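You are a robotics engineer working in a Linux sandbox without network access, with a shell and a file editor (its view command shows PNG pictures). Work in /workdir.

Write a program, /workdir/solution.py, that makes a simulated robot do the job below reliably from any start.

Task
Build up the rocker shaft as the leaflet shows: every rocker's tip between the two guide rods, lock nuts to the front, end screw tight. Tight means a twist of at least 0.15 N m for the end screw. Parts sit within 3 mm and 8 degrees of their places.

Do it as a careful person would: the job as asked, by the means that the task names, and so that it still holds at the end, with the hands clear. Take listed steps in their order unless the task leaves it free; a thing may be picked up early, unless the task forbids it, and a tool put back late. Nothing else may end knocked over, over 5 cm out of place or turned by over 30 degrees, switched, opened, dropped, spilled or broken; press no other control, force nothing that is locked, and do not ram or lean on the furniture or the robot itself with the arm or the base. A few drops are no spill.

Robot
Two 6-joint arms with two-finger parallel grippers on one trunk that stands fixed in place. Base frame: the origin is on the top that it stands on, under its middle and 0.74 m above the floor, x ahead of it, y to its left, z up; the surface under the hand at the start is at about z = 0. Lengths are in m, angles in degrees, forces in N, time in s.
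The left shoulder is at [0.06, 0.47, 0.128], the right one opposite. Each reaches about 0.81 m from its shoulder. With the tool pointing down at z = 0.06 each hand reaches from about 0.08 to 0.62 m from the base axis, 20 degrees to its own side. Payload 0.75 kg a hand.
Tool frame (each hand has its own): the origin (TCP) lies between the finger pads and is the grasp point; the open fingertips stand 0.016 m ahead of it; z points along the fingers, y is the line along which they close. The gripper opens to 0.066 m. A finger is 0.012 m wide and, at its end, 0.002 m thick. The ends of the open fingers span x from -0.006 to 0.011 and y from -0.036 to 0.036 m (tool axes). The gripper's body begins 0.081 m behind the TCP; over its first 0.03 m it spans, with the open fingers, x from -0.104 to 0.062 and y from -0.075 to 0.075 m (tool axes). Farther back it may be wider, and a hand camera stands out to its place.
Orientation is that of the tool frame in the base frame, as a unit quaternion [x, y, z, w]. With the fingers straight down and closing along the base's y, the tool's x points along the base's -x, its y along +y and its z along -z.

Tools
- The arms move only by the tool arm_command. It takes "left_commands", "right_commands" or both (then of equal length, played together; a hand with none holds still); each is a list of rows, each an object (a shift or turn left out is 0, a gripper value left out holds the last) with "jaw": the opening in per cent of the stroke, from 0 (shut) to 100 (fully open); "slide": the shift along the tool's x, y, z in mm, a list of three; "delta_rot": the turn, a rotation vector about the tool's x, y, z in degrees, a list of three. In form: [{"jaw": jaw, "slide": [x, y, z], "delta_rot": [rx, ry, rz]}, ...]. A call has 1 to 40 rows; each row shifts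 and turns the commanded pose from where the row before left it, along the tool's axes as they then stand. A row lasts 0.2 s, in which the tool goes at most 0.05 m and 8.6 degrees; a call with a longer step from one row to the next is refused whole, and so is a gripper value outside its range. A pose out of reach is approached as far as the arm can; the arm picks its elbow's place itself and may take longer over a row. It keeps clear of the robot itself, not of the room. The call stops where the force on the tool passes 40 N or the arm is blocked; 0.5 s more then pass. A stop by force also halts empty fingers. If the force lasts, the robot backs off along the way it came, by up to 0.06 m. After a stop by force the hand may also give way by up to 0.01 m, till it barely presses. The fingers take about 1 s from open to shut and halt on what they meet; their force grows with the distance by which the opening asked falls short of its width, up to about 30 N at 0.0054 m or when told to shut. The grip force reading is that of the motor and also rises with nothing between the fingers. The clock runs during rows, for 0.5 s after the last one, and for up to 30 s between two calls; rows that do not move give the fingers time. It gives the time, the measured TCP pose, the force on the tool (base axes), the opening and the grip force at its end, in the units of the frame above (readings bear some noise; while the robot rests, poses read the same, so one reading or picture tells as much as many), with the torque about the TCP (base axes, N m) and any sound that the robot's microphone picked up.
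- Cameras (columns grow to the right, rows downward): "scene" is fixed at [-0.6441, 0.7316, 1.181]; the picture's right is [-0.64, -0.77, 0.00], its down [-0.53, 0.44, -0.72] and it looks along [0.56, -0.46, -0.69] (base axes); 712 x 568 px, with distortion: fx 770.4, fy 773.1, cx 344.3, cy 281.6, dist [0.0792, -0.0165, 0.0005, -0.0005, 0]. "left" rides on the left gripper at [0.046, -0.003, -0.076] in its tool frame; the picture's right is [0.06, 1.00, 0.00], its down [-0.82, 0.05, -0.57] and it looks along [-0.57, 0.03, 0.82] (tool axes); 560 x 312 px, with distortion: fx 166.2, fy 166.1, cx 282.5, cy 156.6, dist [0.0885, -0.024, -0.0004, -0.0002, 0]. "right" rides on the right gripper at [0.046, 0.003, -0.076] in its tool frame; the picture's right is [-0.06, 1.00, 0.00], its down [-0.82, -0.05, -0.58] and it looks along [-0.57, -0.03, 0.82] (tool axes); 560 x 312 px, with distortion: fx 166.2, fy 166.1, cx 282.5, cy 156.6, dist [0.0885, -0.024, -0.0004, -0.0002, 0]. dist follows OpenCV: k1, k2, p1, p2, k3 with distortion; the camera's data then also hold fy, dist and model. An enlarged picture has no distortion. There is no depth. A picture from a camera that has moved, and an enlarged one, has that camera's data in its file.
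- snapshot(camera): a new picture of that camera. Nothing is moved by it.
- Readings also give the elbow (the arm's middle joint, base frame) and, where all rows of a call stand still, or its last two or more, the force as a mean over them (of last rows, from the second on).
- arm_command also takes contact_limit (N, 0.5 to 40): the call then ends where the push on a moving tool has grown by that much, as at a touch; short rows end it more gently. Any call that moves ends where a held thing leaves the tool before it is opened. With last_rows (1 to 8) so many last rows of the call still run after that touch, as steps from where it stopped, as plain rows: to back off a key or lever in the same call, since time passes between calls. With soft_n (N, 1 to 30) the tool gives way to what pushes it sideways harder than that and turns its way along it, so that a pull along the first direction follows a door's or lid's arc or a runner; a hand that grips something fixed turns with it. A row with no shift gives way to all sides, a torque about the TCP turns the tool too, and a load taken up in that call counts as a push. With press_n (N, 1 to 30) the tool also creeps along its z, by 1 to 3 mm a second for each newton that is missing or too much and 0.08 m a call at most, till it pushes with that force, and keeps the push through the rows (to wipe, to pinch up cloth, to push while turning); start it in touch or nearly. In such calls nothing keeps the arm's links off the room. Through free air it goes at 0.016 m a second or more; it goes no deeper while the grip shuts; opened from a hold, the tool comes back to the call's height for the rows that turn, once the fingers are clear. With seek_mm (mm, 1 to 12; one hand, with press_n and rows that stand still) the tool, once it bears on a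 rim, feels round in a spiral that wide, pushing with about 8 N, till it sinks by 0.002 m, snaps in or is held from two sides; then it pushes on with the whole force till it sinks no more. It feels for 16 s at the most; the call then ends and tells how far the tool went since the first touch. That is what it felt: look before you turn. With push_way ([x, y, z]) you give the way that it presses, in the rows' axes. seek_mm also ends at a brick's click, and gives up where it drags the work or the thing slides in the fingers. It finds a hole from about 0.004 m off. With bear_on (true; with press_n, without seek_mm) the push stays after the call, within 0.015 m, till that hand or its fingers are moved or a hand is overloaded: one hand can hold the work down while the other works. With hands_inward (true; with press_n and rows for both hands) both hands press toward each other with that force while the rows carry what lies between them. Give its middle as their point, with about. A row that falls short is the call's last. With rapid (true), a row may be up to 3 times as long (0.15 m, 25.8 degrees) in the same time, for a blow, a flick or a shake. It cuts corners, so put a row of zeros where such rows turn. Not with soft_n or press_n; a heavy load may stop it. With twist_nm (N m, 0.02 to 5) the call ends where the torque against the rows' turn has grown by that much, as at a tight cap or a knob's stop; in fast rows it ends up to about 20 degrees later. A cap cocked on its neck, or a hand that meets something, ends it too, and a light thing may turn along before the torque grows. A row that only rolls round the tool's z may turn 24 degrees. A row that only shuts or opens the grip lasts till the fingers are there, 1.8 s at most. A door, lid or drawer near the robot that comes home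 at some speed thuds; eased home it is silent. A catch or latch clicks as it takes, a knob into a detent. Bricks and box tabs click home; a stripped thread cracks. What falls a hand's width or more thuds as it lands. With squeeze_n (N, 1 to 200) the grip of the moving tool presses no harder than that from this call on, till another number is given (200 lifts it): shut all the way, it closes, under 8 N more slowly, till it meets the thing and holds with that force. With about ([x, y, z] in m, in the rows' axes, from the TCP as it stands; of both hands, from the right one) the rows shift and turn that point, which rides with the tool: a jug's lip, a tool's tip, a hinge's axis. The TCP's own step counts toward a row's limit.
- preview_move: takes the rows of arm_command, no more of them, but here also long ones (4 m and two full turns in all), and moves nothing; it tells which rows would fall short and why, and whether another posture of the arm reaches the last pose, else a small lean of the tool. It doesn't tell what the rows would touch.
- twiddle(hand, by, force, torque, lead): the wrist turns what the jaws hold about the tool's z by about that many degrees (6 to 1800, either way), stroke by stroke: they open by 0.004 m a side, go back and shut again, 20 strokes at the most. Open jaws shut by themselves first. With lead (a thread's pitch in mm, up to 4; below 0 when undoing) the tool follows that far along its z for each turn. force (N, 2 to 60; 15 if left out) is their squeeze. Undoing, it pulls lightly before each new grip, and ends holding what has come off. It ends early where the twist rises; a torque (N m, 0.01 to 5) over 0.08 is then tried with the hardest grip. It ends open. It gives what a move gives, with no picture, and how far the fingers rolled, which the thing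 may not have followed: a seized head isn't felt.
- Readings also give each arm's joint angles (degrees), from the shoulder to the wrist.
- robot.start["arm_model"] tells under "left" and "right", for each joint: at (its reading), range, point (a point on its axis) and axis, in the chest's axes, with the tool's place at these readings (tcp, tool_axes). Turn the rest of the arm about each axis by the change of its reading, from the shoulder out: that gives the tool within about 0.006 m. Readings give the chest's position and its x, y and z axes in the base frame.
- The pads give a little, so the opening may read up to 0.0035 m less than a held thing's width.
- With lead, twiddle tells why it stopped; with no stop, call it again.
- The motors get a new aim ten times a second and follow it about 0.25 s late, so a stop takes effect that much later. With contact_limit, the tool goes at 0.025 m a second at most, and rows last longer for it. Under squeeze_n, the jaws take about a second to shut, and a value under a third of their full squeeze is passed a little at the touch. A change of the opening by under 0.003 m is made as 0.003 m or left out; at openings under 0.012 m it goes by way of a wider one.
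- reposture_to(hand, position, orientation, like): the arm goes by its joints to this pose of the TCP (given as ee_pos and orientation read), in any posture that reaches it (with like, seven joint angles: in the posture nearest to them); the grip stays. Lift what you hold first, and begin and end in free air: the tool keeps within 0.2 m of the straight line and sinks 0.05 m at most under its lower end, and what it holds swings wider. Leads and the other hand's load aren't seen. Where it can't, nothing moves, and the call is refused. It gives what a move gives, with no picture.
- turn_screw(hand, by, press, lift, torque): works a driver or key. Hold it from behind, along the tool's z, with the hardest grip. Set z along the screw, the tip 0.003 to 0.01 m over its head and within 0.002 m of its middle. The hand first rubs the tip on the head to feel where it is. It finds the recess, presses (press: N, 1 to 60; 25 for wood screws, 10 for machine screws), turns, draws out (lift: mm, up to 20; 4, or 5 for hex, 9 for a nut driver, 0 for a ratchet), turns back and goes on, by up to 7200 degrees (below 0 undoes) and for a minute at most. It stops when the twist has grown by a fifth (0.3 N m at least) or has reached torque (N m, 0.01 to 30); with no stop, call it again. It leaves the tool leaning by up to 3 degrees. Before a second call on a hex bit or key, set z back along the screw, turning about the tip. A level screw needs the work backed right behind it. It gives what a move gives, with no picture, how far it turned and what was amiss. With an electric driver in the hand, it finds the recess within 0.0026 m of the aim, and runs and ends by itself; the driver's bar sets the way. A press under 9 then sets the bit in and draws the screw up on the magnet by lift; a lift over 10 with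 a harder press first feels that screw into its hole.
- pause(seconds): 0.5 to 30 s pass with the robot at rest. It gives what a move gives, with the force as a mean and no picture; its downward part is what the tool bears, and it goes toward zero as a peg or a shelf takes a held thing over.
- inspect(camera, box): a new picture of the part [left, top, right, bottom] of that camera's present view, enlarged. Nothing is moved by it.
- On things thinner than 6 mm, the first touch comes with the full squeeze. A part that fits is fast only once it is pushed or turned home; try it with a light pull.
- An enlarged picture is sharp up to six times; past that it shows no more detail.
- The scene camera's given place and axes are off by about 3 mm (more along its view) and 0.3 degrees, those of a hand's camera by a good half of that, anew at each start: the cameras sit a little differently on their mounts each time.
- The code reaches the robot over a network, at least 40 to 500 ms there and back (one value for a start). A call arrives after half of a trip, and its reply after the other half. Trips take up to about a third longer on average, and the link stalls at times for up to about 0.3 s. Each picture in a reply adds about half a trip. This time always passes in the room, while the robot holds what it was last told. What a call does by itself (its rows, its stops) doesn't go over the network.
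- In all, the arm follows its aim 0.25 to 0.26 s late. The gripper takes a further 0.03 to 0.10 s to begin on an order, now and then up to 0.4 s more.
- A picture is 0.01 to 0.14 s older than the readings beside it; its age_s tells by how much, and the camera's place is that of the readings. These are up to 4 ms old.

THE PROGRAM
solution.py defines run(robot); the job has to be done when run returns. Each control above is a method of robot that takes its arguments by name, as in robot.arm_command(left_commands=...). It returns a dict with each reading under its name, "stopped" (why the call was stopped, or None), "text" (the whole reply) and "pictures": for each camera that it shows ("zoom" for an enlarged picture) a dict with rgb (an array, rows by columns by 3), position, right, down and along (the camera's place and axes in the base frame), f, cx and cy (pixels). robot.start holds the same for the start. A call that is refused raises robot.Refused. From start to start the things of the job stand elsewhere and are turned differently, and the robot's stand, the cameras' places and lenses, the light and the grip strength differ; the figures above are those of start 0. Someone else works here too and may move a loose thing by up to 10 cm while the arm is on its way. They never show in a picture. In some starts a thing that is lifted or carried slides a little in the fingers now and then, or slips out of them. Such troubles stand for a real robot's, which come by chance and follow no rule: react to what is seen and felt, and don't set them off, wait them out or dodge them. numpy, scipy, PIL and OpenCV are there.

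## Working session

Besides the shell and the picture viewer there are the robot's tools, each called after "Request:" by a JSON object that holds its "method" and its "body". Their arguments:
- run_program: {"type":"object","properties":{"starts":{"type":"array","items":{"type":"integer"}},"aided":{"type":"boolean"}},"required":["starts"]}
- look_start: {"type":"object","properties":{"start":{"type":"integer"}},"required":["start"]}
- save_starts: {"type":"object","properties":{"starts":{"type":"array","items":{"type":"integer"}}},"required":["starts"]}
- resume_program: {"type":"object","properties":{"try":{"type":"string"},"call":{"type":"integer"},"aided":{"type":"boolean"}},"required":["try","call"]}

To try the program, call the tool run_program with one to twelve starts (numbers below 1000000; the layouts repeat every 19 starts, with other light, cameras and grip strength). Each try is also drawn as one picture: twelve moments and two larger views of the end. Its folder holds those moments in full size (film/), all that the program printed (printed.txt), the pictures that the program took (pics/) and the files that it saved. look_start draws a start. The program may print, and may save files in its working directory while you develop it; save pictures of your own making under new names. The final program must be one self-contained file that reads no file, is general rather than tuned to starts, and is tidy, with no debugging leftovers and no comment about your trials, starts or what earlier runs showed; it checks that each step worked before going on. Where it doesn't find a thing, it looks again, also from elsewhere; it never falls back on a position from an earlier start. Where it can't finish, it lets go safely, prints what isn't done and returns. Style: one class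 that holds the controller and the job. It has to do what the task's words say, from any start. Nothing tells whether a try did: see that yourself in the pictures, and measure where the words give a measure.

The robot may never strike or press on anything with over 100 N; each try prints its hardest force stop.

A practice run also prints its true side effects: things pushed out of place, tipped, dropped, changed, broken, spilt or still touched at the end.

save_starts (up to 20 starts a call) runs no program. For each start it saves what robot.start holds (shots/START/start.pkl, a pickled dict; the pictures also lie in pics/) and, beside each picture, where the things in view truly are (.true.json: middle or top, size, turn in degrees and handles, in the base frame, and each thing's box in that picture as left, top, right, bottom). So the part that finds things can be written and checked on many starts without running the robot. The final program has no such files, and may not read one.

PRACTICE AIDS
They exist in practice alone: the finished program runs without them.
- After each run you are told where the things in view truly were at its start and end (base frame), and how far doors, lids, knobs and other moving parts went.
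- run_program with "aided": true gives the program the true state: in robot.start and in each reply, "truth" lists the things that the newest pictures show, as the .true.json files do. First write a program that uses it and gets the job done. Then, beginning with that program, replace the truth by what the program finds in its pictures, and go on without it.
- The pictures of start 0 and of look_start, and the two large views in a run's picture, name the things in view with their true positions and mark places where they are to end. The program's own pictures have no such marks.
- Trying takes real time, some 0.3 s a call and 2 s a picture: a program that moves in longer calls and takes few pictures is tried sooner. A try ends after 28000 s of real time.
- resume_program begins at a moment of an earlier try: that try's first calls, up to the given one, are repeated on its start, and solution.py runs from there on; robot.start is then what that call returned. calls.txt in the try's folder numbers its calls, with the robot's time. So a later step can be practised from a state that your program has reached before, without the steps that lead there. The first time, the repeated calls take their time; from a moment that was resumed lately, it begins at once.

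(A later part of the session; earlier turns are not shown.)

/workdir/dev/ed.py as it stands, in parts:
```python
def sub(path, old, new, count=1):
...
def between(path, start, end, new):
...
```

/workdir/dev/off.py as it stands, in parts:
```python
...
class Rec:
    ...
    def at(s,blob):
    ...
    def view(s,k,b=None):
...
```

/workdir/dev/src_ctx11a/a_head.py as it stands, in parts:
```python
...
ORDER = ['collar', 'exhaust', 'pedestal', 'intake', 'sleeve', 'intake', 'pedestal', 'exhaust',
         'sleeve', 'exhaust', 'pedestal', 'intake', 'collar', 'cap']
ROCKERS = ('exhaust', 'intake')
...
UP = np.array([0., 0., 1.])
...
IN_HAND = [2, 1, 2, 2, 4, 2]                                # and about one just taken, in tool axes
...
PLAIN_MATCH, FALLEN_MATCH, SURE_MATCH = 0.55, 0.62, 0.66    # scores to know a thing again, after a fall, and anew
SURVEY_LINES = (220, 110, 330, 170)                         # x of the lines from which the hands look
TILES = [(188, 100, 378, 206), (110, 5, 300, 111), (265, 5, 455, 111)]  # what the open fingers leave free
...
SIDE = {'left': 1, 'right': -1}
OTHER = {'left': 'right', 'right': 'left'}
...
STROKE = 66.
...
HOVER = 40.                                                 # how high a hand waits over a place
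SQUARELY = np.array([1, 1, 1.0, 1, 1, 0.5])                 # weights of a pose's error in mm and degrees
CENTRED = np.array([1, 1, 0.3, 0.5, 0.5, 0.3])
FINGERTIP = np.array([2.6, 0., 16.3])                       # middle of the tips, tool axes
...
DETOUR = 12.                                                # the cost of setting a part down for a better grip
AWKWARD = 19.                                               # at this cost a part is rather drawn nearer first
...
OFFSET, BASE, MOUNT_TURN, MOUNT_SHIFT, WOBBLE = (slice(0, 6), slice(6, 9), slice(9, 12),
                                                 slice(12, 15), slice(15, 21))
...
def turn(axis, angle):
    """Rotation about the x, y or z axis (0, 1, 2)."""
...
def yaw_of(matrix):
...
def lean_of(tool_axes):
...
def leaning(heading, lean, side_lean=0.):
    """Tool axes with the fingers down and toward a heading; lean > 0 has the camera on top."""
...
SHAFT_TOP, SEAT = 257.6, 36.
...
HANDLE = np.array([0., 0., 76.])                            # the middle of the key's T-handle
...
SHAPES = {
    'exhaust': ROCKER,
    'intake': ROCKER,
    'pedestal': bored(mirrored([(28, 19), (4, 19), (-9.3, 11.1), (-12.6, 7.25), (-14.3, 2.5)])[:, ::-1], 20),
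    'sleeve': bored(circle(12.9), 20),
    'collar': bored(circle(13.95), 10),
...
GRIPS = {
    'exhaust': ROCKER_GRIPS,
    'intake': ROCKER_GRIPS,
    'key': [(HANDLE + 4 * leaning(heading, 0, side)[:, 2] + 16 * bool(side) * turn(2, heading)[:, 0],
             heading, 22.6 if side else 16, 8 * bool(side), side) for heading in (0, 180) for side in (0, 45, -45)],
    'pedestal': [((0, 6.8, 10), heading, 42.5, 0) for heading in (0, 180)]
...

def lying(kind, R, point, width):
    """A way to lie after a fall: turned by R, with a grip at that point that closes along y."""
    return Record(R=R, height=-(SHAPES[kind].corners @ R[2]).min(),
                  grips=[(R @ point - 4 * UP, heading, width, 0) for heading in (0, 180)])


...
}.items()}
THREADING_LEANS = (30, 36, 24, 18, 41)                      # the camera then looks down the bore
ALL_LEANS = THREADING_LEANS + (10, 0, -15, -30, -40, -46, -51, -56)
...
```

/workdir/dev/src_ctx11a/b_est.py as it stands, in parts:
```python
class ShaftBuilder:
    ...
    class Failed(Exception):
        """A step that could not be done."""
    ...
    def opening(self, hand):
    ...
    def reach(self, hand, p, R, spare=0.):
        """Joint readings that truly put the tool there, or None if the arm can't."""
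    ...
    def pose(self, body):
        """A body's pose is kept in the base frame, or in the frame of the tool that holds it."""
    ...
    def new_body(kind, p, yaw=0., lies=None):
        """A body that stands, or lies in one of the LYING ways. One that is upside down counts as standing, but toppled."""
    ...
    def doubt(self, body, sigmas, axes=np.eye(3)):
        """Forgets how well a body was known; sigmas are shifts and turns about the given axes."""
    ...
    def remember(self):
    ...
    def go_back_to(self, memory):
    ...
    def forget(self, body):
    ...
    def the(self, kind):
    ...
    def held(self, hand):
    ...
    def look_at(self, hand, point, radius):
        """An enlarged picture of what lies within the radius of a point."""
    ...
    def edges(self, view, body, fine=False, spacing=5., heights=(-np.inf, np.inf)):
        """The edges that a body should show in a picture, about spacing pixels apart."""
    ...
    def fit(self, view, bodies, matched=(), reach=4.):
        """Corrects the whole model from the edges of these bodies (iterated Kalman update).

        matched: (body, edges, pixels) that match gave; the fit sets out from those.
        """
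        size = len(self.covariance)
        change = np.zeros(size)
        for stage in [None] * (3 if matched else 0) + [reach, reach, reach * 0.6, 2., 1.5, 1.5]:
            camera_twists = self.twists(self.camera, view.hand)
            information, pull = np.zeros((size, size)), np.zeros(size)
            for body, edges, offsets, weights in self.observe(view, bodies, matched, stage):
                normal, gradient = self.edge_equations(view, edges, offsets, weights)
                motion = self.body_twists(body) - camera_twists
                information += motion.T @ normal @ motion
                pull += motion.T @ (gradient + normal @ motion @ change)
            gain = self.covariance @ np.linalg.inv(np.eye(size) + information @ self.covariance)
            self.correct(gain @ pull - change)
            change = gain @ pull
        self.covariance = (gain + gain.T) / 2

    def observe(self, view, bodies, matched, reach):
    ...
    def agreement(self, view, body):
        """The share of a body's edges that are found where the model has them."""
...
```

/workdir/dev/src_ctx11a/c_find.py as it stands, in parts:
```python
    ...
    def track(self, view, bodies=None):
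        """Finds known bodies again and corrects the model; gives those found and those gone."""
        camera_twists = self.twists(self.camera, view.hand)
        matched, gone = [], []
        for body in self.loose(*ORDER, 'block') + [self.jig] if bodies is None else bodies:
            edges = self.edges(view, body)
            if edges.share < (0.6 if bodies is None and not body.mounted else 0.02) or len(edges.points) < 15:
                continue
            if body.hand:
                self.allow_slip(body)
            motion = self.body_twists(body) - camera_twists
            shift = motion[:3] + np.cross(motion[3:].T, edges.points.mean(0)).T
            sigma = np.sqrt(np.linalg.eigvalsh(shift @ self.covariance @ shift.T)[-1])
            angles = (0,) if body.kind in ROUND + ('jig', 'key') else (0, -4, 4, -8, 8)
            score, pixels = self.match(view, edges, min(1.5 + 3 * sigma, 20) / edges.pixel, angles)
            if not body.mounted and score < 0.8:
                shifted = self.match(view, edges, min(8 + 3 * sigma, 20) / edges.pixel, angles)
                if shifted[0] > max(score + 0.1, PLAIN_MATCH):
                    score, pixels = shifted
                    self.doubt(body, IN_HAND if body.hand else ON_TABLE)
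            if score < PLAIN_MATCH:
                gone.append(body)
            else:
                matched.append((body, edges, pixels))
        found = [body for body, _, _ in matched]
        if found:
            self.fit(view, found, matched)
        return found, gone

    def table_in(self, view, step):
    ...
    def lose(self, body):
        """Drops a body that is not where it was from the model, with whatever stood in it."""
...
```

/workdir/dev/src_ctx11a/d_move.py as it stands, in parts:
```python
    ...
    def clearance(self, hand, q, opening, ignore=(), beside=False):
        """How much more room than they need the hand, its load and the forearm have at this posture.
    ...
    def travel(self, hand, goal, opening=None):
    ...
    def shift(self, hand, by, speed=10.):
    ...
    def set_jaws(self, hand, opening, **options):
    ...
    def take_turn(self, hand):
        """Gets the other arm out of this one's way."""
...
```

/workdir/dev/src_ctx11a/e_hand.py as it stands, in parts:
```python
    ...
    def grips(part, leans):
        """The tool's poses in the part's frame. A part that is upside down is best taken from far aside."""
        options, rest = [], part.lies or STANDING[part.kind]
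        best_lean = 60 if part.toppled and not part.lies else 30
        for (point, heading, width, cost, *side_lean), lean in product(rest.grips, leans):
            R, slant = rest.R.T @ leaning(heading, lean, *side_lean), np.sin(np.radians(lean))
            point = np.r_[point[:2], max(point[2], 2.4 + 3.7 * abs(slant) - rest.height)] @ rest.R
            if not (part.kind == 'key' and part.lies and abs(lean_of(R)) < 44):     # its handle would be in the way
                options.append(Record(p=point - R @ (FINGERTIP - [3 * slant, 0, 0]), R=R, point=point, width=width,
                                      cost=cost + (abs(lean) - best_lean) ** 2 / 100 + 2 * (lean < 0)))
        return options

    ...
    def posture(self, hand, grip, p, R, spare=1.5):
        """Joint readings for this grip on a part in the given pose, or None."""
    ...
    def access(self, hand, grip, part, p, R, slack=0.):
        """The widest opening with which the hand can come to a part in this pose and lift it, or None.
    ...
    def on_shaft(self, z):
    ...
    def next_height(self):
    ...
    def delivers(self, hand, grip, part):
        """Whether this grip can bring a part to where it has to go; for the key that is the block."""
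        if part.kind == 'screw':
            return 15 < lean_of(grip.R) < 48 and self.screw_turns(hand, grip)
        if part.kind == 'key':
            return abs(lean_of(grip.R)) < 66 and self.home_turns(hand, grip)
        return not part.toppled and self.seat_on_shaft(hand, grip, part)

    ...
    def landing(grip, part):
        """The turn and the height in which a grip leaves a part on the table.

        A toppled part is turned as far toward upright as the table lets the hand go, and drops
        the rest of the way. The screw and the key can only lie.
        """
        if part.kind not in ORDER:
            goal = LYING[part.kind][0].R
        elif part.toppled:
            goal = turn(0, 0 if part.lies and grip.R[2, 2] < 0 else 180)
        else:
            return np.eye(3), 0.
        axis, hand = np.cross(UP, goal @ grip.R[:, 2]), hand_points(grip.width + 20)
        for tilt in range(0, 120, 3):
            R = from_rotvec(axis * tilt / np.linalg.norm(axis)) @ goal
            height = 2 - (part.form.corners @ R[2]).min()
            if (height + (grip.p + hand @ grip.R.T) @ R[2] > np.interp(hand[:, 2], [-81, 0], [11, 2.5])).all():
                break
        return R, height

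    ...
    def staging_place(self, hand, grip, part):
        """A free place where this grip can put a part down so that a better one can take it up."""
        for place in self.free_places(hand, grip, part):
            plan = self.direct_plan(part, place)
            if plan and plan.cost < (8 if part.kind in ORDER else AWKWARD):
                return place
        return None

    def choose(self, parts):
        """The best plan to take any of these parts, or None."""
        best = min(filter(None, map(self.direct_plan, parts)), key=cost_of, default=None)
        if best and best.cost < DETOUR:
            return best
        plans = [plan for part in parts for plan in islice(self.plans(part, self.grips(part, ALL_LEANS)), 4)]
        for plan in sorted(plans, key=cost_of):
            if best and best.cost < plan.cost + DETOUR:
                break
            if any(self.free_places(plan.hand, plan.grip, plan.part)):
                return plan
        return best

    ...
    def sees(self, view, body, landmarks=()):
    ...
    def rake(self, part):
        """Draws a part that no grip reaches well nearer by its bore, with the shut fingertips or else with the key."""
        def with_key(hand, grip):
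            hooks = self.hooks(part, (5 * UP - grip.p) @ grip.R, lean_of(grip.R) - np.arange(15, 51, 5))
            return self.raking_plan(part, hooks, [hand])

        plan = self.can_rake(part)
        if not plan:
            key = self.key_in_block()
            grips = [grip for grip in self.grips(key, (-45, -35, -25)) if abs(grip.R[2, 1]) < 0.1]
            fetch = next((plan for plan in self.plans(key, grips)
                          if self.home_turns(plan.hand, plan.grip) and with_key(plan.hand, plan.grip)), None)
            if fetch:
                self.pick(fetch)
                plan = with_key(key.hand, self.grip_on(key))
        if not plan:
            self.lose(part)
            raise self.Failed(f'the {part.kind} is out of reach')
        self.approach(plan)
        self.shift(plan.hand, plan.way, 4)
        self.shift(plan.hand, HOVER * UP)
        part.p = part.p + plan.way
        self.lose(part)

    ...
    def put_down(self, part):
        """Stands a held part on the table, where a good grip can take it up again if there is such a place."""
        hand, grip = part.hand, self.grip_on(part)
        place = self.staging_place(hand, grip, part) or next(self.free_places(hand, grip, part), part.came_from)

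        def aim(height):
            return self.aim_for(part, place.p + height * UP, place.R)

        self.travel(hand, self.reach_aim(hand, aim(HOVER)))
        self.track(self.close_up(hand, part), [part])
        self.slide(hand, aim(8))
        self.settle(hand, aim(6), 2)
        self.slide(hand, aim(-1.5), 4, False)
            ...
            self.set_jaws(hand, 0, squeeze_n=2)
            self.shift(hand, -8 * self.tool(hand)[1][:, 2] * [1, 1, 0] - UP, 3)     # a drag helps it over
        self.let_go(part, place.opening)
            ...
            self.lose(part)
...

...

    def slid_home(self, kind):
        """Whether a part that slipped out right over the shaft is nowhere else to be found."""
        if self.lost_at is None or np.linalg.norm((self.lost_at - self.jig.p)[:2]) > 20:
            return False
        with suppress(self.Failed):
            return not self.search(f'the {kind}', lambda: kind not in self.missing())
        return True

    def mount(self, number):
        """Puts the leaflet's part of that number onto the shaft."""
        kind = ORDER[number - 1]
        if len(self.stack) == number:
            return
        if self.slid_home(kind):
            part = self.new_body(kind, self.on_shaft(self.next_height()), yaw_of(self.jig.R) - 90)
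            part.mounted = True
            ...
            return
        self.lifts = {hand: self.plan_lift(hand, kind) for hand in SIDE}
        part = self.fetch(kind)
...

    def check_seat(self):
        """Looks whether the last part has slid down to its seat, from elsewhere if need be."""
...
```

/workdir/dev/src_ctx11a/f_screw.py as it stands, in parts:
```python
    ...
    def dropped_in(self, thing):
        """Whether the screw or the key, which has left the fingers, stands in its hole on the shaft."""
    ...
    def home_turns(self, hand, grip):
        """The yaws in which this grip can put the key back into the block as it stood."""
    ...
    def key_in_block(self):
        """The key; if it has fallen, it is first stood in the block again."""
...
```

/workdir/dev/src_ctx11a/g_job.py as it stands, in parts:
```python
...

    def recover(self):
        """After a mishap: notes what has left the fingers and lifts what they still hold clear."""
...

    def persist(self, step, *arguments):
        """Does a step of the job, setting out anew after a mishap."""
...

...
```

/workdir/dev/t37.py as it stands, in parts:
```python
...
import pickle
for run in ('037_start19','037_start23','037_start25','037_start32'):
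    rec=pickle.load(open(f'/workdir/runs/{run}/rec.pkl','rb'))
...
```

```bash
cd /workdir/dev; grep -E "PICK cap|LAND cap|FACE cap|NEW cap|LOSE cap" ../runs/039_start18/printed.txt | cut -c1-120 | sed -n 2,32p; cat > t42.py <<'E'
from off import *
r=Rec('039_start18');last=None
for k,s in enumerate(r.shots):
    if 226<k<300:
        t=[(np.round(np.array(t['centre'])*1000).tolist(),t['yaw'],t['tilt']) for t in s['truth'] if t['name']=='shaft end cap']
        if t and t!=last: print(k,s['where'],t); last=t
E
python3 t42.py | head -40
```

```text
[704 t=1165 v224] PICK cap [ 336.2  -246.89] yaw -2 right cost 0.0 48 lean 30 head -135 [40.51 31.75 90.64 -2.19 86.35 -
[720 t=1195 v228] LOSE cap [ 190.33 -182.12  126.55]
[725 t=1207 v230] NEW cap [ 221.77 -198.1     0.  ] 0 
[725 t=1207 v230] FACE cap upside down
[727 t=1207 v232] PICK cap [ 222.08 -198.45] yaw 2 right cost 3.6 48 lean 41 head -135 [56.03 33.42 93.15  5.16 92.84  5
[744 t=1239 v237] LAND cap [ 295.32 -174.29   15.97] z axis [ 0.96 -0.25 -0.11] tool lean -59
[746 t=1243 v237] LOSE cap [ 295.32 -174.29   15.97]
[751 t=1254 v239] NEW cap [ 297.28 -169.92   14.03] -12 LYING 90
[753 t=1254 v241] PICK cap [ 295.51 -171.29] yaw 10 right cost 0.4 48 lean -60 head 180 [38.79 27.66 96.87 23.12 75.09 4
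[768 t=1283 v246] LAND cap [ 297.   -174.5     5.08] z axis [-0.26 -0.01  0.97] tool lean -43
[770 t=1287 v246] LOSE cap [ 297.   -174.5     5.08]
[775 t=1299 v248] NEW cap [ 294.65 -177.22    0.  ] 0 
[775 t=1299 v248] FACE cap upside down
[777 t=1299 v250] PICK cap [ 294.68 -177.83] yaw -2 right cost 3.6 48 lean 41 head -135 [ 49.64  43.21  74.4    3.45 101
[797 t=1333 v255] LAND cap [ 295.82 -174.77   16.1 ] z axis [ 0.95 -0.26 -0.17] tool lean -62
[799 t=1336 v255] LOSE cap [ 295.82 -174.77   16.1 ]
[804 t=1347 v257] NEW cap [ 280.67 -167.87    0.  ] 0 
[804 t=1347 v257] FACE cap upside down
[806 t=1347 v259] PICK cap [ 281.21 -168.8 ] yaw 2 right cost 3.6 48 lean 41 head -135 [ 52.52  43.13  74.55   2.81 101.
[824 t=1381 v264] LAND cap [ 294.99 -175.59   14.95] z axis [ 0.96 -0.25 -0.11] tool lean -60
[826 t=1384 v264] LOSE cap [ 294.99 -175.59   14.95]
[831 t=1397 v266] NEW cap [ 278.14 -170.93    0.  ] 0 
[831 t=1397 v266] FACE cap upside down
[833 t=1397 v268] PICK cap [ 277.98 -171.92] yaw -1 right cost 3.6 48 lean 41 head -120 [ 55.94  42.42  75.89  -2.93 101
[850 t=1430 v273] LAND cap [ 295.09 -174.09   15.57] z axis [ 0.99  0.01 -0.1 ] tool lean -58
[852 t=1433 v273] LOSE cap [ 295.09 -174.09   15.57]
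[857 t=1446 v275] NEW cap [ 278.27 -175.98    0.  ] 0 
[857 t=1446 v275] FACE cap upside down
[859 t=1446 v277] PICK cap [ 278.19 -176.92] yaw -0 right cost 3.6 48 lean 41 head -120 [ 55.79  41.72  77.34  -3.51 100
[877 t=1480 v282] LAND cap [ 298.48 -173.77   16.02] z axis [ 0.99  0.   -0.1 ] tool lean -58
[879 t=1483 v282] LOSE cap [ 298.48 -173.77   16.02]
227 close_up<see_held [([337.0, -245.0, 45.0], -62.0, 1)]
228 look_over<search [([222.0, -198.0, 6.0], 74.0, 180)]
235 close_up<see_held [([222.0, -197.0, 45.0], 74.0, 180)]
236 close_up<put_down [([297.0, -175.0, 57.0], -90.0, 81)]
237 look_over<search [([300.0, -172.0, 14.0], -104.0, 90)]
244 close_up<see_held [([299.0, -172.0, 51.0], -103.0, 90)]
245 close_up<put_down [([292.0, -177.0, 49.0], 16.0, 163)]
246 look_over<search [([294.0, -177.0, 9.0], 16.0, 164)]
253 close_up<see_held [([294.0, -178.0, 45.0], 15.0, 180)]
254 close_up<put_down [([295.0, -174.0, 56.0], 54.0, 79)]
255 look_over<search [([280.0, -168.0, 6.0], 144.0, 180)]
262 close_up<see_held [([282.0, -169.0, 46.0], 144.0, 180)]
263 close_up<put_down [([296.0, -175.0, 56.0], -107.0, 80)]
264 look_over<search [([277.0, -171.0, 6.0], -90.0, 180)]
271 close_up<see_held [([276.0, -172.0, 45.0], -90.0, 180)]
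272 close_up<put_down [([295.0, -175.0, 57.0], 105.0, 81)]
273 look_over<search [([278.0, -176.0, 6.0], 37.0, 180)]
280 close_up<see_held [([277.0, -177.0, 44.0], 37.0, 180)]
281 close_up<put_down [([293.0, -177.0, 54.0], 69.0, 81)]
282 look_over<search [([302.0, -184.0, 14.0], -91.0, 90)]
289 close_up<see_held [([302.0, -186.0, 52.0], -92.0, 90)]
290 close_up<put_down [([294.0, -175.0, 48.0], 16.0, 165)]
291 look_over<search [([295.0, -175.0, 6.0], 15.0, 180)]
298 close_up<see_held [([295.0, -175.0, 45.0], 15.0, 180)]
299 close_up<put_down [([295.0, -175.0, 56.0], 56.0, 80)]
```

```bash
cd /workdir; for s in 5 8 12 16 17; do echo "=== $s"; grep -E "MISHAP|RAKE|DROP|NEW .* LYING|FACE|LAND|Stopped|Traceback|Error|left the tool" runs/039_start$s/printed.txt | grep -v "test drop" | sed -e "s/'//g; s/Not done.*//; s/ t=[0-9]* / /; s/stopped in row.*the held thing left.*/SLIP/; s/  */ /g" | cut -c1-110 | head -44; done
```

```text
=== 5
 [435 arm_command] SLIP
[435 v138] MISHAP the arm was stopped [mount, fetch, pick, shift, slide, slide]
[479 v153] MISHAP the fingers did not catch the intake [mount, fetch, pick]
[479 v153] RAKE [112.58 65. 0. ] intake [82.38 99.07] yaw -73 left cost 2.4 0 lean 24 head -80 [ 73.22 12.18 1
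[483 v155] MISHAP the intake is no longer where it was [mount, fetch, rake, approach, approach, look]
[550 v177] DROP cap [ 190. -200. 8.] tilt 117
[558 v179] FACE cap upside down
[578 v186] LAND cap [ 295.48 -174.37 12.65] z axis [ 0.97 -0.25 -0.05] tool lean -58
[585 v188] FACE cap False
[617 v201] DROP screw [ 190. -200. 8.] tilt 0
[626 v205] NEW screw [ 186.95 -217.12 6.98] -96 LYING 80
[642 v212] LAND screw [ 296.94 -172.11 7.68] z axis [-0.5 -0.85 0.17] tool lean 23
[650 v216] NEW screw [ 300.69 -170.66 6.98] -120 LYING 80
[669 v223] LAND screw [ 297.23 -171.3 9.44] z axis [-0.49 -0.84 -0.24] tool lean 5
[677 v227] NEW screw [ 303.88 -164.33 6.98] -120 LYING 80
[694 v234] LAND screw [ 296.47 -172.17 7.93] z axis [-0.49 -0.85 0.18] tool lean 29
[702 v238] NEW screw [ 300.21 -169.77 6.98] -120 LYING 80
[718 v245] LAND screw [ 298.44 -173.45 8.14] z axis [-0.85 -0.49 0.18] tool lean 30
[720 v245] MISHAP no grip on the screw reaches its place [set_screw, fetch]
[726 v249] NEW screw [ 302.53 -172.84 6.98] -144 LYING 80
[752 v259] LAND screw [202.53 9.3 274.79] z axis [-0.01 0.01 1. ] tool lean 37
=== 8
[108 v44] DROP over the shaft
[236 v136] DROP pedestal [ 330. -280. 8.] tilt 90
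[243 v138] NEW pedestal [ 323.22 -299.36 19. ] 96 LYING 90
[427 v190] LAND pedestal [245.73 -99.94 3.16] z axis [-0.06 -0.01 1. ] tool lean -55
[467 v204] DROP pedestal [ 330. -280. 8.] tilt 90
[474 v206] NEW pedestal [ 321.8 -300.4 19. ] 96 LYING 90
[490 v213] LAND pedestal [ 245.79 -100.61 2.35] z axis [-0.05 0. 1. ] tool lean -55
[586 v240] DROP sleeve [ 330. -100. 8.] tilt 90
[593 v242] NEW sleeve [326.62 -98.92 12.97] -84 LYING 90
[611 v249] LAND sleeve [ 319.62 -124.38 21.31] z axis [ 0.04 -0.03 -1. ] tool lean -58
[719 v284] DROP pedestal [ 330. -100. 8.] tilt 90
[733 v292] NEW pedestal [ 317.22 -126.43 19. ] 84 LYING 90
[752 v299] LAND pedestal [ 319.28 -126.24 2.89] z axis [-0.04 0.03 1. ] tool lean -55
[858 v331] DROP cap [ 190. -140. 8.] tilt 118
[866 v333] FACE cap upside down
[887 v340] LAND cap [ 295.65 -125.59 12.76] z axis [ 0.96 -0.26 -0.11] tool lean -60
[894 v342] FACE cap False
 [985 arm_command] SLIP
[1151 v388] DROP key [ 190. -140. 8.] tilt 48
[1158 v390] NEW key [ 147.31 -103.05 2.99] 78 LYING 86
[1246 v417] MISHAP the key did not go into its hole [put_key_back, insert, insert]
[1253 v418] LAND key [ 274.66 -161.96 2.76] z axis [0.5 0.86 0.07] tool lean 20
[1260 v421] NEW key [ 262.03 -159.28 2.99] 150 LYING 86
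[1276 v427] LAND key [ 274.21 -160.19 2.59] z axis [0.5 0.86 0.07] tool lean 29
[1283 v430] NEW key [ 261.58 -156.85 2.99] 150 LYING 86
[1353 v450] LAND key [ 149.55 -305.23 5.94] z axis [0. 0. 1.] tool lean -59
=== 12
[256 v85] MISHAP the arm was stopped on its way [mount, thread, drop, travel]
[371 v117] MISHAP the sleeve is no longer where it was [mount, fetch, pick, approach, approach, look]
[547 v171] DROP cap [ 190. -140. 8.] tilt 118
[555 v173] FACE cap upside down
[575 v180] LAND cap [ 296.36 -124.55 14.31] z axis [ 0.87 -0.48 -0.11] tool lean -59
[582 v182] FACE cap upside down
[601 v189] LAND cap [ 295.33 -125.69 14.04] z axis [ 0.98 -0.21 -0.05] tool lean -57
[608 v191] FACE cap False
[643 v204] DROP screw [ 190. -140. 8.] tilt 0
[651 v207] NEW screw [ 186.04 -129.31 6.98] 96 LYING 80
[669 v214] LAND screw [ 297.94 -122.67 7.42] z axis [-0.85 -0.5 0.18] tool lean 17
[675 v216] NEW screw [ 300.78 -124. 6.98] -144 LYING 80
[699 v226] LAND screw [194.95 57.64 273.28] z axis [-0.01 0.01 1. ] tool lean 39
[791 v238] DROP key [ 190. -140. 8.] tilt 15
[801 v243] NEW key [ 345.1 -165.1 2.99] -138 LYING 86
[813 v247] DROP key [ 190. -140. 8.] tilt 15
[820 v249] NEW key [ 109.25 -242.79 2.99] 150 LYING 86
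[852 v261] LAND key [ 210.75 -312.42 6.69] z axis [ 0. -0. 1.] tool lean -61
[859 v264] MISHAP the key is no longer where it was [set_key, pick, approach, approach, look]
=== 16
[52 v27] DROP collar [ 330. -140. 8.] tilt 90
[60 v30] NEW collar [ 357.03 -154.99 14.03] -108 LYING 90
[77 v37] LAND collar [ 393.89 -199.55 11.91] z axis [ 0.09 -0.05 -0.99] tool lean -54
[124 v53] MISHAP the exhaust is no longer where it was [mount, fetch, pick, approach, approach, look]
[142 v60] DROP exhaust [270. 240. 8.] tilt 118
[149 v62] FACE exhaust upside down
[325 v115] DROP intake [ 330. -140. 8.] tilt 119
[333 v117] FACE intake upside down
 [388 arm_command] SLIP
[388 v134] MISHAP the arm was stopped [mount, fetch, pick, shift, slide, slide]
[407 v142] DROP pedestal [ 190. -280. 8.] tilt 90
[423 v152] NEW pedestal [ 196.17 -259.34 19. ] -84 LYING 90
[471 v167] DROP exhaust [190. 280. 8.] tilt 118
[479 v169] FACE exhaust upside down
[499 v176] LAND exhaust [242.18 200.61 36.7 ] z axis [ 0.48 0.8 -0.36] tool lean -70
[505 v178] FACE exhaust False
[591 v203] LAND exhaust [243.11 199.39 46.83] z axis [ 0.46 0.78 -0.41] tool lean -73
[598 v205] FACE exhaust False
[639 v219] LAND pedestal [ 144.46 -200.13 22.6 ] z axis [ 0.05 0.02 -1. ] tool lean -56
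[688 v236] LAND intake [ 369.91 -149.1 34.94] z axis [ 0.81 -0.47 -0.36] tool lean -70
[695 v238] FACE intake False
[725 v249] MISHAP the intake did not go onto the shaft [mount, thread, thread]
[758 v257] DROP collar [190. 200. 8.] tilt 89
[765 v259] NEW collar [188.44 205.42 14.03] 96 LYING 90
[784 v266] LAND collar [270.9 251.48 14.26] z axis [-0.16 -0.27 -0.95] tool lean -54
[846 v289] DROP screw [ 190. -200. 8.] tilt 0
[855 v293] NEW screw [ 229.52 -203.96 7.6 ] 180 LYING 180
[873 v300] LAND screw [ 299.12 -175.13 6.84] z axis [-1. 0.01 -0.09] tool lean -55
[881 v303] NEW screw [ 303.76 -178.05 6.98] 180 LYING 80
[898 v310] LAND screw [ 298.01 -173.16 7.15] z axis [-0.85 -0.49 0.18] tool lean 29
[905 v313] NEW screw [ 300.43 -173.76 6.98] -144 LYING 80
[998 v339] MISHAP the screw did not go into its hole [set_screw, insert, insert]
[1051 v353] LAND screw [248.83 4.38 279.22] z axis [-0.01 -0.02 1. ] tool lean 39
=== 17
[90 v38] DROP exhaust [165.84 100.45 0.03] tilt 0
[97 v40] FACE exhaust False
[358 v118] DROP exhaust [210. 240. 8.] tilt 118
[366 v120] FACE exhaust False
[466 v150] DROP exhaust [190. 260. 8.] tilt 80
[473 v152] FACE exhaust upside down
[494 v159] LAND exhaust [246.16 274.32 35.21] z axis [ 0.48 0.82 -0.31] tool lean -66
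[500 v161] FACE exhaust False
```

```bash
cd /workdir; show(){ echo == $1; awk -v b=$2 -v c=$3 '{n=$1; gsub(/[^0-9]/,"",n); if (n+0>=b && n+0<=c) print}' runs/039_start$1/printed.txt | sed -e 's/  */ /g; s/F=\[[^]]*\] T=\[[^]]*\]//; s/jig \[.*//' | cut -c1-170; }; show 5 466 484; show 18 492 507; show 5 627 670 | grep -E "PICK|track screw|LAND|jaws"
```

```text
== 5
[466 t=788 v149] jaws 51.3  w=51.4 g=0.1
[467 t=790 v149] slide [209.27 0.06 302.6 ] err [ 0.89 -1.25 -1.32 -0.4 -0.04 -0.42]  w=51.4 g=0.0
[467 t=790 v149] MARK check_seat 
[468 t=790 v150] track pedestal ok p [202.23 8.41 204.27] axis [-0.06 -0.02] yaw -90.1 agree 0.93 
[468 t=790 v150] MARK mount 12
[468 t=790 v150] PICK intake [82.44 99.12] yaw -73 left cost 15.6 66 lean 36 head -45 [ 73.3 5.12 137.01 67.97 26.37 75.86]
[470 t=798 v150] jaws 66  w=66.0 g=0.1
[473 t=802 v152] track intake ok p [82.39 99.07 -0.01] axis [-0. 0.] yaw -73.3 agree 0.98 
[474 t=804 v152] slide [ 84.77 109.44 34.69] err [-0.92 0.45 0.84 0.03 -0.08 0.01]  w=66.0 g=0.0
[475 t=804 v153] track intake ok p [82.38 99.07 -0.01] axis [-0. 0.] yaw -73.3 agree 0.98 
[476 t=806 v153] slide [ 84.76 109.45 21.19] err [-0.79 0.5 -0.46 0.07 -0.11 -0.05]  w=66.0 g=0.0
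[477 t=808 v153] jaws 0  w=25.6 g=33.4
[478 t=810 v153] jaws 66  w=65.6 g=0.1
[479 t=812 v153] slide [ 85.46 109.86 60.02] err [ 1.5 0.83 -2.17 0.15 -0.35 0.34]  w=65.6 g=0.1
[479 t=812 v153] MISHAP the fingers did not catch the intake ['mount', 'fetch', 'pick']
[479 t=812 v153] RAKE [112.58 65. 0. ] intake [82.38 99.07] yaw -73 left cost 2.4 0 lean 24 head -80 [ 73.22 12.18 119.14 32.09 48.86 78.97]
[480 t=815 v153] jaws 0  w=0.0 g=25.9
[483 t=818 v155] track intake GONE p [82.38 99.07 -0.01] axis [-0. 0.] yaw -73.3 agree 0.34 
[483 t=818 v155] LOSE intake [82.38 99.07 -0.01]
[483 t=818 v155] MISHAP the intake is no longer where it was ['mount', 'fetch', 'rake', 'approach', 'approach', 'look']
[484 t=822 v155] jaws 66.0  w=66.0 g=0.1
== 18
[492 t=790 v156] track sleeve ok p [149.01 5.21 170.09] axis [0.01 0.01] yaw -135.7 agree 0.73 
[492 t=790 v156] MARK mount 10
[492 t=790 v156] PICK exhaust [ 21.06 170.37] yaw -57 left cost 14.2 66 lean 41 head -135 [ 72.14 16.19 122.37 39.66 68.87 31.96]
[494 t=797 v156] jaws 66  w=66.0 g=0.1
[497 t=802 v158] track exhaust ok p [ 21.06 170.34 0. ] axis [-0. 0.] yaw -57.2 agree 0.99 
[498 t=804 v158] slide [ 32.58 170.75 33.89] err [-0.56 1.31 -0.12 0.13 0.18 0.08]  w=66.0 g=0.0
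[499 t=804 v159] track exhaust ok p [ 21.04 170.36 0. ] axis [-0. 0.] yaw -57.1 agree 0.93 
[500 t=806 v159] settle [-0.52 1.46 -0.33 0.15 0.16 0.16] -> [-0.51 0.95 0.25 0.15 0.11 0.18] 1 moves
[501 t=807 v159] slide [ 32.56 170.77 20.39] err [ 0.26 0.38 -0.24 0.19 -0.08 -0.02]  w=66.0 g=0.1
[502 t=809 v159] jaws 0  w=0.0 g=24.5
[503 t=810 v159] jaws 66  w=66.0 g=0.0
[504 t=813 v159] slide [ 32.38 171.66 58.56] err [ 0.32 -0.99 -0.62 -0.37 -0.13 0.19]  w=66.0 g=0.0
[504 t=813 v159] MISHAP the fingers did not catch the exhaust ['mount', 'fetch', 'pick']
[504 t=813 v159] PICK exhaust [ 21.04 170.36] yaw -57 left cost 14.2 56 lean -46 head 30 [ 74.54 22.53 113.75 34.86 79.56 -154.57]
[505 t=814 v159] jaws 56  w=56.1 g=0.0
[507 t=823 v160] LOSE exhaust [ 21.04 170.36 0. ]
[507 t=823 v160] LOSE exhaust [ 21.04 170.36 0. ]
[507 t=823 v160] MISHAP the exhaust is no longer where it was ['mount', 'fetch', 'pick', 'approach', 'approach', 'look']
[628 t=1072 v207] PICK screw [ 183.42 -220.62] yaw -96 right cost 0.4 33 lean 76 head -180 [ 68.91 14.91 117.13 -9.74 72.12 -13.06]
[629 t=1079 v207] jaws 33  w=33.0 g=0.1
[632 t=1087 v209] track screw ok p [ 183.36 -220.41 6.98] axis [ -6.36 -56.07] yaw -96.5 agree 0.92 
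[634 t=1089 v210] track screw ok p [ 183.37 -220.36 6.98] axis [ -6.29 -56.07] yaw -96.4 agree 0.92 
[636 t=1093 v210] jaws 0  w=11.8 g=33.0
[638 t=1096 v211] track screw ok p [ 183.49 -220.78 46.98] axis [ -5.21 -56.05] yaw -98.6 agree 0.85 inhand [-2.08 0.27 11. ] 
[640 t=1100 v212] track screw ok p [ 297.13 -170.9 48.2 ] axis [-28.26 -48.8 ] yaw -119.8 agree 0.89 inhand [-2.11 0.24 11.04] 
[642 t=1104 v212] LAND screw [ 296.94 -172.11 7.68] z axis [-0.5 -0.85 0.17] tool lean 23
[643 t=1105 v212] jaws 31.799999999999997  w=31.8 g=0.0
[645 t=1109 v212] jaws 66.0  w=65.8 g=0.0
[652 t=1116 v218] PICK screw [ 298. -172.33] yaw -120 right cost 0.0 33 lean 70 head -180 [53.99 35.42 83.74 -6.76 91.55 -6.95]
[653 t=1122 v218] jaws 33  w=32.8 g=0.1
[656 t=1129 v220] track screw ok p [ 297.93 -172.29 6.98] axis [-28.62 -48.63] yaw -120.5 agree 0.80 
[658 t=1131 v221] track screw ok p [ 297.93 -172.2 6.98] axis [-28.64 -48.62] yaw -120.5 agree 0.75 
[662 t=1137 v221] jaws 0  w=11.8 g=33.3
[664 t=1140 v222] track screw ok p [ 298.17 -173.3 48.23] axis [-28.24 -48.67] yaw -120.2 agree 0.89 inhand [0.3 0.25 9.1 ] 
[666 t=1173 v223] track screw ok p [ 296.77 -171.41 48.84] axis [-28.1 -48.01] yaw 59.3 agree 0.82 inhand [0.33 0.24 9.09] 
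[669 t=1178 v223] LAND screw [ 297.23 -171.3 9.44] z axis [-0.49 -0.84 -0.24] tool lean 5
[670 t=1179 v223] jaws 31.799999999999997  w=31.8 g=0.1
```

```bash
cd /workdir/dev; cat > t43.py <<'E'
from off import *
r=Rec('039_start14')
b=r.at(r.states[max(r.states)])
for x in b.bodies:
    if not x.mounted: print(x.kind,x.p,yaw_of(x.R),x.R[:,2],bool(x.lies))
key=b.the('key')
g=b.grips(key,ALL_LEANS);print(len(g))
for gr in g:
    Rw=key.R@gr.R
    out=[]
    for h in SIDE:
        q=b.posture(h,gr,key.p,key.R,1.2)
        out.append(None if q is None else (q.round(0),round(b.clearance(h,q,19,[key]),1),b.access(h,gr,key,key.p,key.R)))
    print('lean %.0f head %.0f rel %.0f'%(lean_of(Rw),yaw_of(Rw),lean_of(gr.R)),out)
E
python3 t43.py | cut -c1-200
```

```text
trunk [0. 0. 0.] 0.0 [0. 0. 1.] False
leaflet [480. 397.   0.] -91.0 [0. 0. 1.] False
block [ 148.07 -279.31    0.01] -67.68118212745762 [-0.  0.  1.] False
key [ 113.11 -195.41    2.99] 167.83775651627022 [0.21 0.98 0.07] True
23
lean 30 head 78 rel 116 [None, None]
lean 36 head 78 rel 122 [None, None]
lean 24 head 78 rel 110 [None, None]
lean 18 head 78 rel 104 [None, None]
lean 41 head 78 rel 127 [None, None]
lean 10 head 78 rel 96 [None, None]
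lean -0 head 78 rel 86 [None, None]
lean -15 head 78 rel 71 [None, None]
lean -30 head 78 rel 56 [None, None]
lean -40 head 78 rel 46 [None, None]
lean 30 head -102 rel -56 [None, None]
lean 36 head -102 rel -50 [None, None]
lean 24 head -102 rel -62 [None, None]
lean 18 head -102 rel -68 [None, None]
lean 41 head -102 rel -45 [None, None]
lean 10 head -102 rel -76 [None, None]
lean 0 head -102 rel -86 [None, None]
lean -15 head -102 rel -101 [None, None]
lean -30 head -102 rel -116 [None, None]
lean -40 head -102 rel -126 [None, None]
lean -46 head -102 rel -132 [None, None]
lean -51 head -102 rel -137 [None, None]
lean -56 head -102 rel -142 [None, None]
```

```bash
cd /workdir/dev; cat > t44.py <<'E'
from off import *
import collections
res=collections.defaultdict(list)
for d in ['037_start19','037_start20','037_start23','037_start25','037_start31','037_start33','037_start34','037_start35','039_start5','039_start12','039_start17']:
    r=Rec(d)
    for k,s in enumerate(r.shots):
        if not s['where'].startswith('check_seat'): continue
        for hyp in (0,1):
            b,v=r.view(k);b.verbose=False
            part=b.stack[-1];n=len(b.stack)
            if hyp:
                if n>=14: continue
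                part.state=None
                part=b.new_body(ORDER[n],b.on_shaft(b.next_height()),yaw_of(b.jig.R)-90);part.mounted=True;b.bodies.append(part);b.doubt(part,[0.2,0.2,2,0.2,0.2,3])
            z=part.p[2];e=b.edges(v,part)
            ok=b.sees(v,part,[b.jig]);dz=part.p[2]-z;ag=b.agreement(v,part)
            res[hyp,part.kind].append((ok and abs(dz)<3,ag,dz,e.share))
for key in sorted(res):
    a=np.array(res[key],float);ok=a[:,0]>0
    print(key,len(a),'pass',int(ok.sum()),'agree of passing',np.sort(a[ok,1]).round(2)[:8] if key[0]==0 else np.sort(a[ok,1])[::-1].round(2)[:8])
E
timeout 570 python3 t44.py | cut -c1-200
```

```text
(0, 'cap') 11 pass 11 agree of passing [0.7  0.99 0.99 1.   1.   1.   1.   1.  ]
(0, 'collar') 22 pass 22 agree of passing [0.78 0.83 0.85 0.87 0.87 0.89 0.89 0.89]
(0, 'exhaust') 38 pass 32 agree of passing [0.53 0.56 0.66 0.71 0.71 0.78 0.8  0.8 ]
(0, 'intake') 48 pass 33 agree of passing [0.38 0.57 0.65 0.68 0.68 0.7  0.71 0.72]
(0, 'pedestal') 33 pass 33 agree of passing [0.66 0.72 0.83 0.84 0.85 0.86 0.86 0.86]
(0, 'sleeve') 22 pass 22 agree of passing [0.76 0.82 0.83 0.83 0.83 0.86 0.87 0.87]
(1, 'cap') 11 pass 9 agree of passing [0.62 0.53 0.47 0.43 0.42 0.4  0.38 0.37]
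(1, 'collar') 11 pass 8 agree of passing [0.31 0.3  0.3  0.26 0.26 0.25 0.19 0.17]
(1, 'exhaust') 33 pass 3 agree of passing [0.53 0.45 0.34]
(1, 'intake') 33 pass 0 agree of passing []
(1, 'pedestal') 42 pass 12 agree of passing [0.64 0.62 0.54 0.52 0.52 0.44 0.4  0.37]
(1, 'sleeve') 33 pass 26 agree of passing [0.68 0.68 0.65 0.65 0.63 0.59 0.57 0.55]
```

```bash
cd /workdir/dev; cat ed.py; cat > p11.py <<'E'
from ed import *
A,B,C,D,E_,F,G=['src/'+n+'.py' for n in 'a_head b_est c_find d_move e_hand f_screw g_job'.split()]
# A: fit guard
sub(B,'''        matched: (body, edges, pixels) that match gave; the fit sets out from those.
        """''','''        matched: (body, edges, pixels) that match gave; the fit sets out from those.
        Gives the change of the arm's calibration, in standard deviations.
        """''')
sub(B,'''        self.covariance = (gain + gain.T) / 2
''','''        state = self.arms[view.hand].state[:WOBBLE.start]
        surprise = np.sqrt(change[state] @ np.linalg.solve(self.covariance[np.ix_(state, state)], change[state]))
        self.covariance = (gain + gain.T) / 2
        return surprise
''')
sub(C,'''        if found:
            self.fit(view, found, matched)
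        return found, gone
''','''        memory = self.remember()
        if found and self.fit(view, found, matched) > BELIEVABLE:
            leap = self.remember(), sum(self.agreement(view, body) for body in found)
            self.go_back_to(memory)                         # the match may have jumped along a straight edge
            self.fit(view, found)
            if leap[1] > sum(self.agreement(view, body) + 0.1 for body in found):
                self.go_back_to(leap[0])
        return found, gone
''')
sub(A,'''SURVEY_LINES =''','''BELIEVABLE = 3.                                             # standard deviations by which one picture may correct an arm
SURVEY_LINES =''')
# B: drag
sub(E_,'''[1, 1, 0] - UP, 3)     # a drag helps it over''','''[1, 1, 0] - 3 * UP, 3)     # a drag helps it over''')
# C: key
sub(E_,'''        if not plan:
            key = self.key_in_block()''','''        if not plan and part.kind in ORDER:
            key = self.key_in_block()''')
between(A,'def lying(kind, R, point, width):','THREADING_LEANS =','''def lying(kind, R, *grips):
    """A way to lie after a fall: turned by R, with grips (point, heading, width) that work from both ends."""
    return Record(R=R, height=-(SHAPES[kind].corners @ R[2]).min(),
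                  grips=[(R @ point - 4 * UP, heading + ahead, width, 0) for point, heading, width in grips for ahead in (0, 180)])


STANDING = {kind: Record(R=np.eye(3), height=0., grips=grips) for kind, grips in GRIPS.items()}
LYING = {kind: [lying(kind, *way) for way in ways] for kind, ways in {
    **{kind: [(turn(0, angle), ((0, 0, 8), 0, 16)) for angle in (90, -90)] for kind in ROCKERS},
    'pedestal': [(turn(1, 90), ((0, 6.8, 10), 0, 42.5)), (turn(1, 90) @ turn(2, -90), ((0, 12, 10), 0, 38))],
    'sleeve': [(turn(1, 90), ((0, 0, 10), 0, 26))],
    'collar': [(turn(1, 90), ((0, 0, 5), 0, 28))],
    'cap': [(turn(1, 90), ((0, 0, 5.5), 0, 28))],
    'screw': [(turn(1, angle), ((0, 0, 4.5), 0, 13)) for angle in (80, 180)],
    'key': [(turn(1, angle) @ turn(2, 90), ((0, 0, 38), 0, 6), *[(HANDLE + [x, 0, 0], 90, 16) for x in (-19, 19)])
            for angle in (86, 180)],
}.items()}
''')
sub(E_,'''part.lies and abs(lean_of(R)) < 44):     # its''','''part.lies and R[2, 2] < -0.72):     # its''')
sub(E_,'''            return abs(lean_of(grip.R)) < 66 and self.home_turns(hand, grip)''','''            return grip.R[2, 2] < -0.4 and self.home_turns(hand, grip)''')
sub(E_,'''axis * tilt / np.linalg.norm(axis))''','''axis * tilt / (np.linalg.norm(axis) + 1e-9))''')
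# D: consistent thresholds
sub(E_,'''            if plan and plan.cost < (8 if part.kind in ORDER else AWKWARD):''','''            if plan and plan.cost < (DETOUR if part.kind in ORDER else AWKWARD) - 4:''')
sub(E_,'''        if best and best.cost < DETOUR:
            return best''','''        if best and (best.cost < DETOUR or best.part.kind not in ORDER):
            return best''')
# E: seat look
between(E_,'    def slid_home(self, kind):','    def mount(self, number):','''    def slid_home(self, kind):
        """Takes a part that slipped out right over the shaft into the stack if it is plainly seen there."""
        if self.lost_at is None or np.linalg.norm((self.lost_at - self.jig.p)[:2]) > 25:
            return False
        part = self.new_body(kind, self.on_shaft(self.next_height()), yaw_of(self.jig.R) - 90)
        part.mounted = True
        self.bodies.append(part)
        if self.seated(part, (0, 0, 25, -25), 0.7):
            self.stack.append(part)
            self.lost_at = None
            return True
        self.forget(part)
        return False

''')
between(E_,'''        if len(self.stack) == number:''','''        self.lifts = {hand''','''        if len(self.stack) == number or self.slid_home(kind):
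            return
''')
s=open(E_).read();s=s[:s.index('    def check_seat(self):')]+'''    def seated(self, part, headings, least=0.):
        """Looks whether a part sits on its seat, with more than the least agreement.

        The hands take turns to look, from these headings; None is from where the witness is.
        """
        seat, R = part.p[2], part.R
        for heading in headings:
            if heading is not None:
                hand, axes = OTHER[self.witness], leaning(heading + SIDE[self.witness] * 90, 50)
                q, self.witness = self.reach(hand, self.on_shaft(seat + 35) - axes @ (FINGERTIP + 75 * UP), axes), hand
                if q is None:
                    continue
                self.take_turn(hand)
                self.travel(hand, q, STROKE)
            self.doubt(part, [0.2, 0.2, 2, 0.2, 0.2, 3])
            view = self.look_at(self.witness, part.p + part.form.height * UP, 50)
            seen = self.sees(view, part, [self.jig]) and abs(part.p[2] - seat) < 3 and self.agreement(view, part) > least
            part.p = self.on_shaft(seat)
            if seen:
                part.state = self.jig.state
                return True
            part.R = R
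        return False

    def check_seat(self):
        if not self.seated(self.stack[-1], (None, 0, 25, -25)):
            raise self.Failed(f'the {self.stack[-1].kind} is not on its seat')
''';open(E_,'w').write(s)
# F: recover
between(G,'    def recover(self):','    def persist(','''    def still_holds(self, hand):
        """Tightens a hand's grip; if the fingers meet nothing, notes that their load has fallen."""
        thing = self.held(hand)
        if thing:
            self.set_jaws(hand, 0, squeeze_n=200)
            if self.opening(hand) > 2:
                self.doubt(thing, IN_HAND)
                return True
            self.fallen.add(thing.kind)
            if not self.dropped_in(thing):
                self.lose(thing)
        return False

    def recover(self):
        """After a mishap: finds out what the fingers still hold and lifts that off the shaft."""
        for hand in filter(self.still_holds, SIDE):
            p = self.pose(self.held(hand))[0]
            if np.linalg.norm((p - self.jig.p)[:2]) < 15 and p[2] < SHAFT_TOP + HOVER:
                with suppress(self.Failed):
                    self.shift(hand, (SHAFT_TOP + HOVER - p[2]) * UP, 5)
                self.still_holds(hand)

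''')
E
python3 p11.py && cat > t40.py <<'E'
from off import *
r=Rec('039_start9')
for k in (35,41):
    b,v=r.view(k);b.verbose=False
    print(b.agreement(v,b.jig),b.arms[v.hand].cal[:9]);b.track(v,[b.jig]);print(b.agreement(v,b.jig),b.arms[v.hand].cal[:9])
r=Rec('039_start14')
b=r.at(r.states[max(r.states)]);key=b.the('key');key.lies=LYING['key'][0]
p=b.choose([key]);print(p and (p.hand,p.cost,p.q,p.grip.width))
E
python3 t40.py; grep -n "witness" src/*.py
```

```text
def sub(path, old, new, count=1):
    path = '/workdir/dev/' + path
    s = open(path).read()
    assert s.count(old) >= 1, (path, old)
    if count == 1: assert s.count(old) == 1, (path, old, s.count(old))
    open(path, 'w').write(s.replace(old, new))
def between(path, start, end, new):
    path = '/workdir/dev/' + path
    s = open(path).read()
    assert s.count(start) == 1, (path, start, s.count(start))
    a = s.index(start); b = s.index(end, a + len(start)) if end else len(s)
    open(path, 'w').write(s[:a] + new + s[b:])
0.9095238095238095 [-0.51 -0.47 -0.09  1.49  1.71  4.55  1.97 -0.07 -1.7 ]
0.8846153846153846 [-0.46 -0.45 -0.31  1.47  1.94  4.67  2.32 -0.85 -2.69]
0.7104377104377104 [-0.69 -0.82  5.21  1.71 -3.28  3.06 -0.42  3.6  19.04]
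0.7142857142857143 [-0.7  -0.82  5.2   1.7  -3.24  3.05 -0.45  3.67 19.04]
('right', np.float64(0.7548969804186558), array([ 58.07,  19.79, 112.3 ,  34.  ,  62.62,  51.49]), 16)
src/b_est.py:18:        self.witness = 'left'
src/e_hand.py:467:        self.witness = lift.hand if lift else hand
src/e_hand.py:472:        The hands take turns to look, from these headings; None is from where the witness is.
src/e_hand.py:477:                hand, axes = OTHER[self.witness], leaning(heading + SIDE[self.witness] * 90, 50)
src/e_hand.py:478:                q, self.witness = self.reach(hand, self.on_shaft(seat + 35) - axes @ (FINGERTIP + 75 * UP), axes), hand
src/e_hand.py:484:            view = self.look_at(self.witness, part.p + part.form.height * UP, 50)
```

```bash
cd /workdir/dev; python3 - <<'E'
from ed import *
sub('src/e_hand.py','''        if not self.seated(self.stack[-1], (None, 0, 25, -25)):
            raise self.Failed(f'the {self.stack[-1].kind} is not on its seat')''','''        part = self.stack[-1]
        if part.state is not self.jig.state and not self.seated(part, (None, 0, 25, -25)):
            raise self.Failed(f'the {part.kind} is not on its seat')''')
sub('src/e_hand.py','''                part.state = self.jig.state
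''','''                part.state = self.jig.state                 # from now on it is one with the jig
''')
sub('src/a_head.py','[1, 1, 1.0, 1, 1, 0.5])                 #','[1, 1, 1, 1, 1, 0.5])                   #')
E
./mk.sh; cd ..; awk 'length>120' solution.py | wc -l; awk 'length>125 {print FILENAME":"FNR": "length}' dev/src/*.py | tr '\n' ' '; python3 - <<'E'
import ast,re
s=open('/workdir/solution.py').read();t=ast.parse(s)
names=set()
for n in ast.walk(t):
    if isinstance(n,ast.FunctionDef): names.add(n.name)
for n in t.body:
    if isinstance(n,ast.Assign):
        for x in ast.walk(n.targets[0]):
            if isinstance(x,ast.Name): names.add(x.id)
print([n for n in names if len(re.findall(r'\b'+n+r'\b',s))<2])
E
dev/mk.sh dev/e15.py; cd dev; timeout 500 python3 mock.py 3 | tail -3
```

```text
built
25
dev/src/a_head.py:268: 131 dev/src/d_move.py:14: 133 dev/src/d_move.py:39: 131 dev/src/d_move.py:69: 129 ['__init__']
built
  File "sol", line 674, in edges
AttributeError: 'NoneType' object has no attribute 'hand'
   t 109 calls 35 pics 29 get_bearings:47/1 mount:61/1
```

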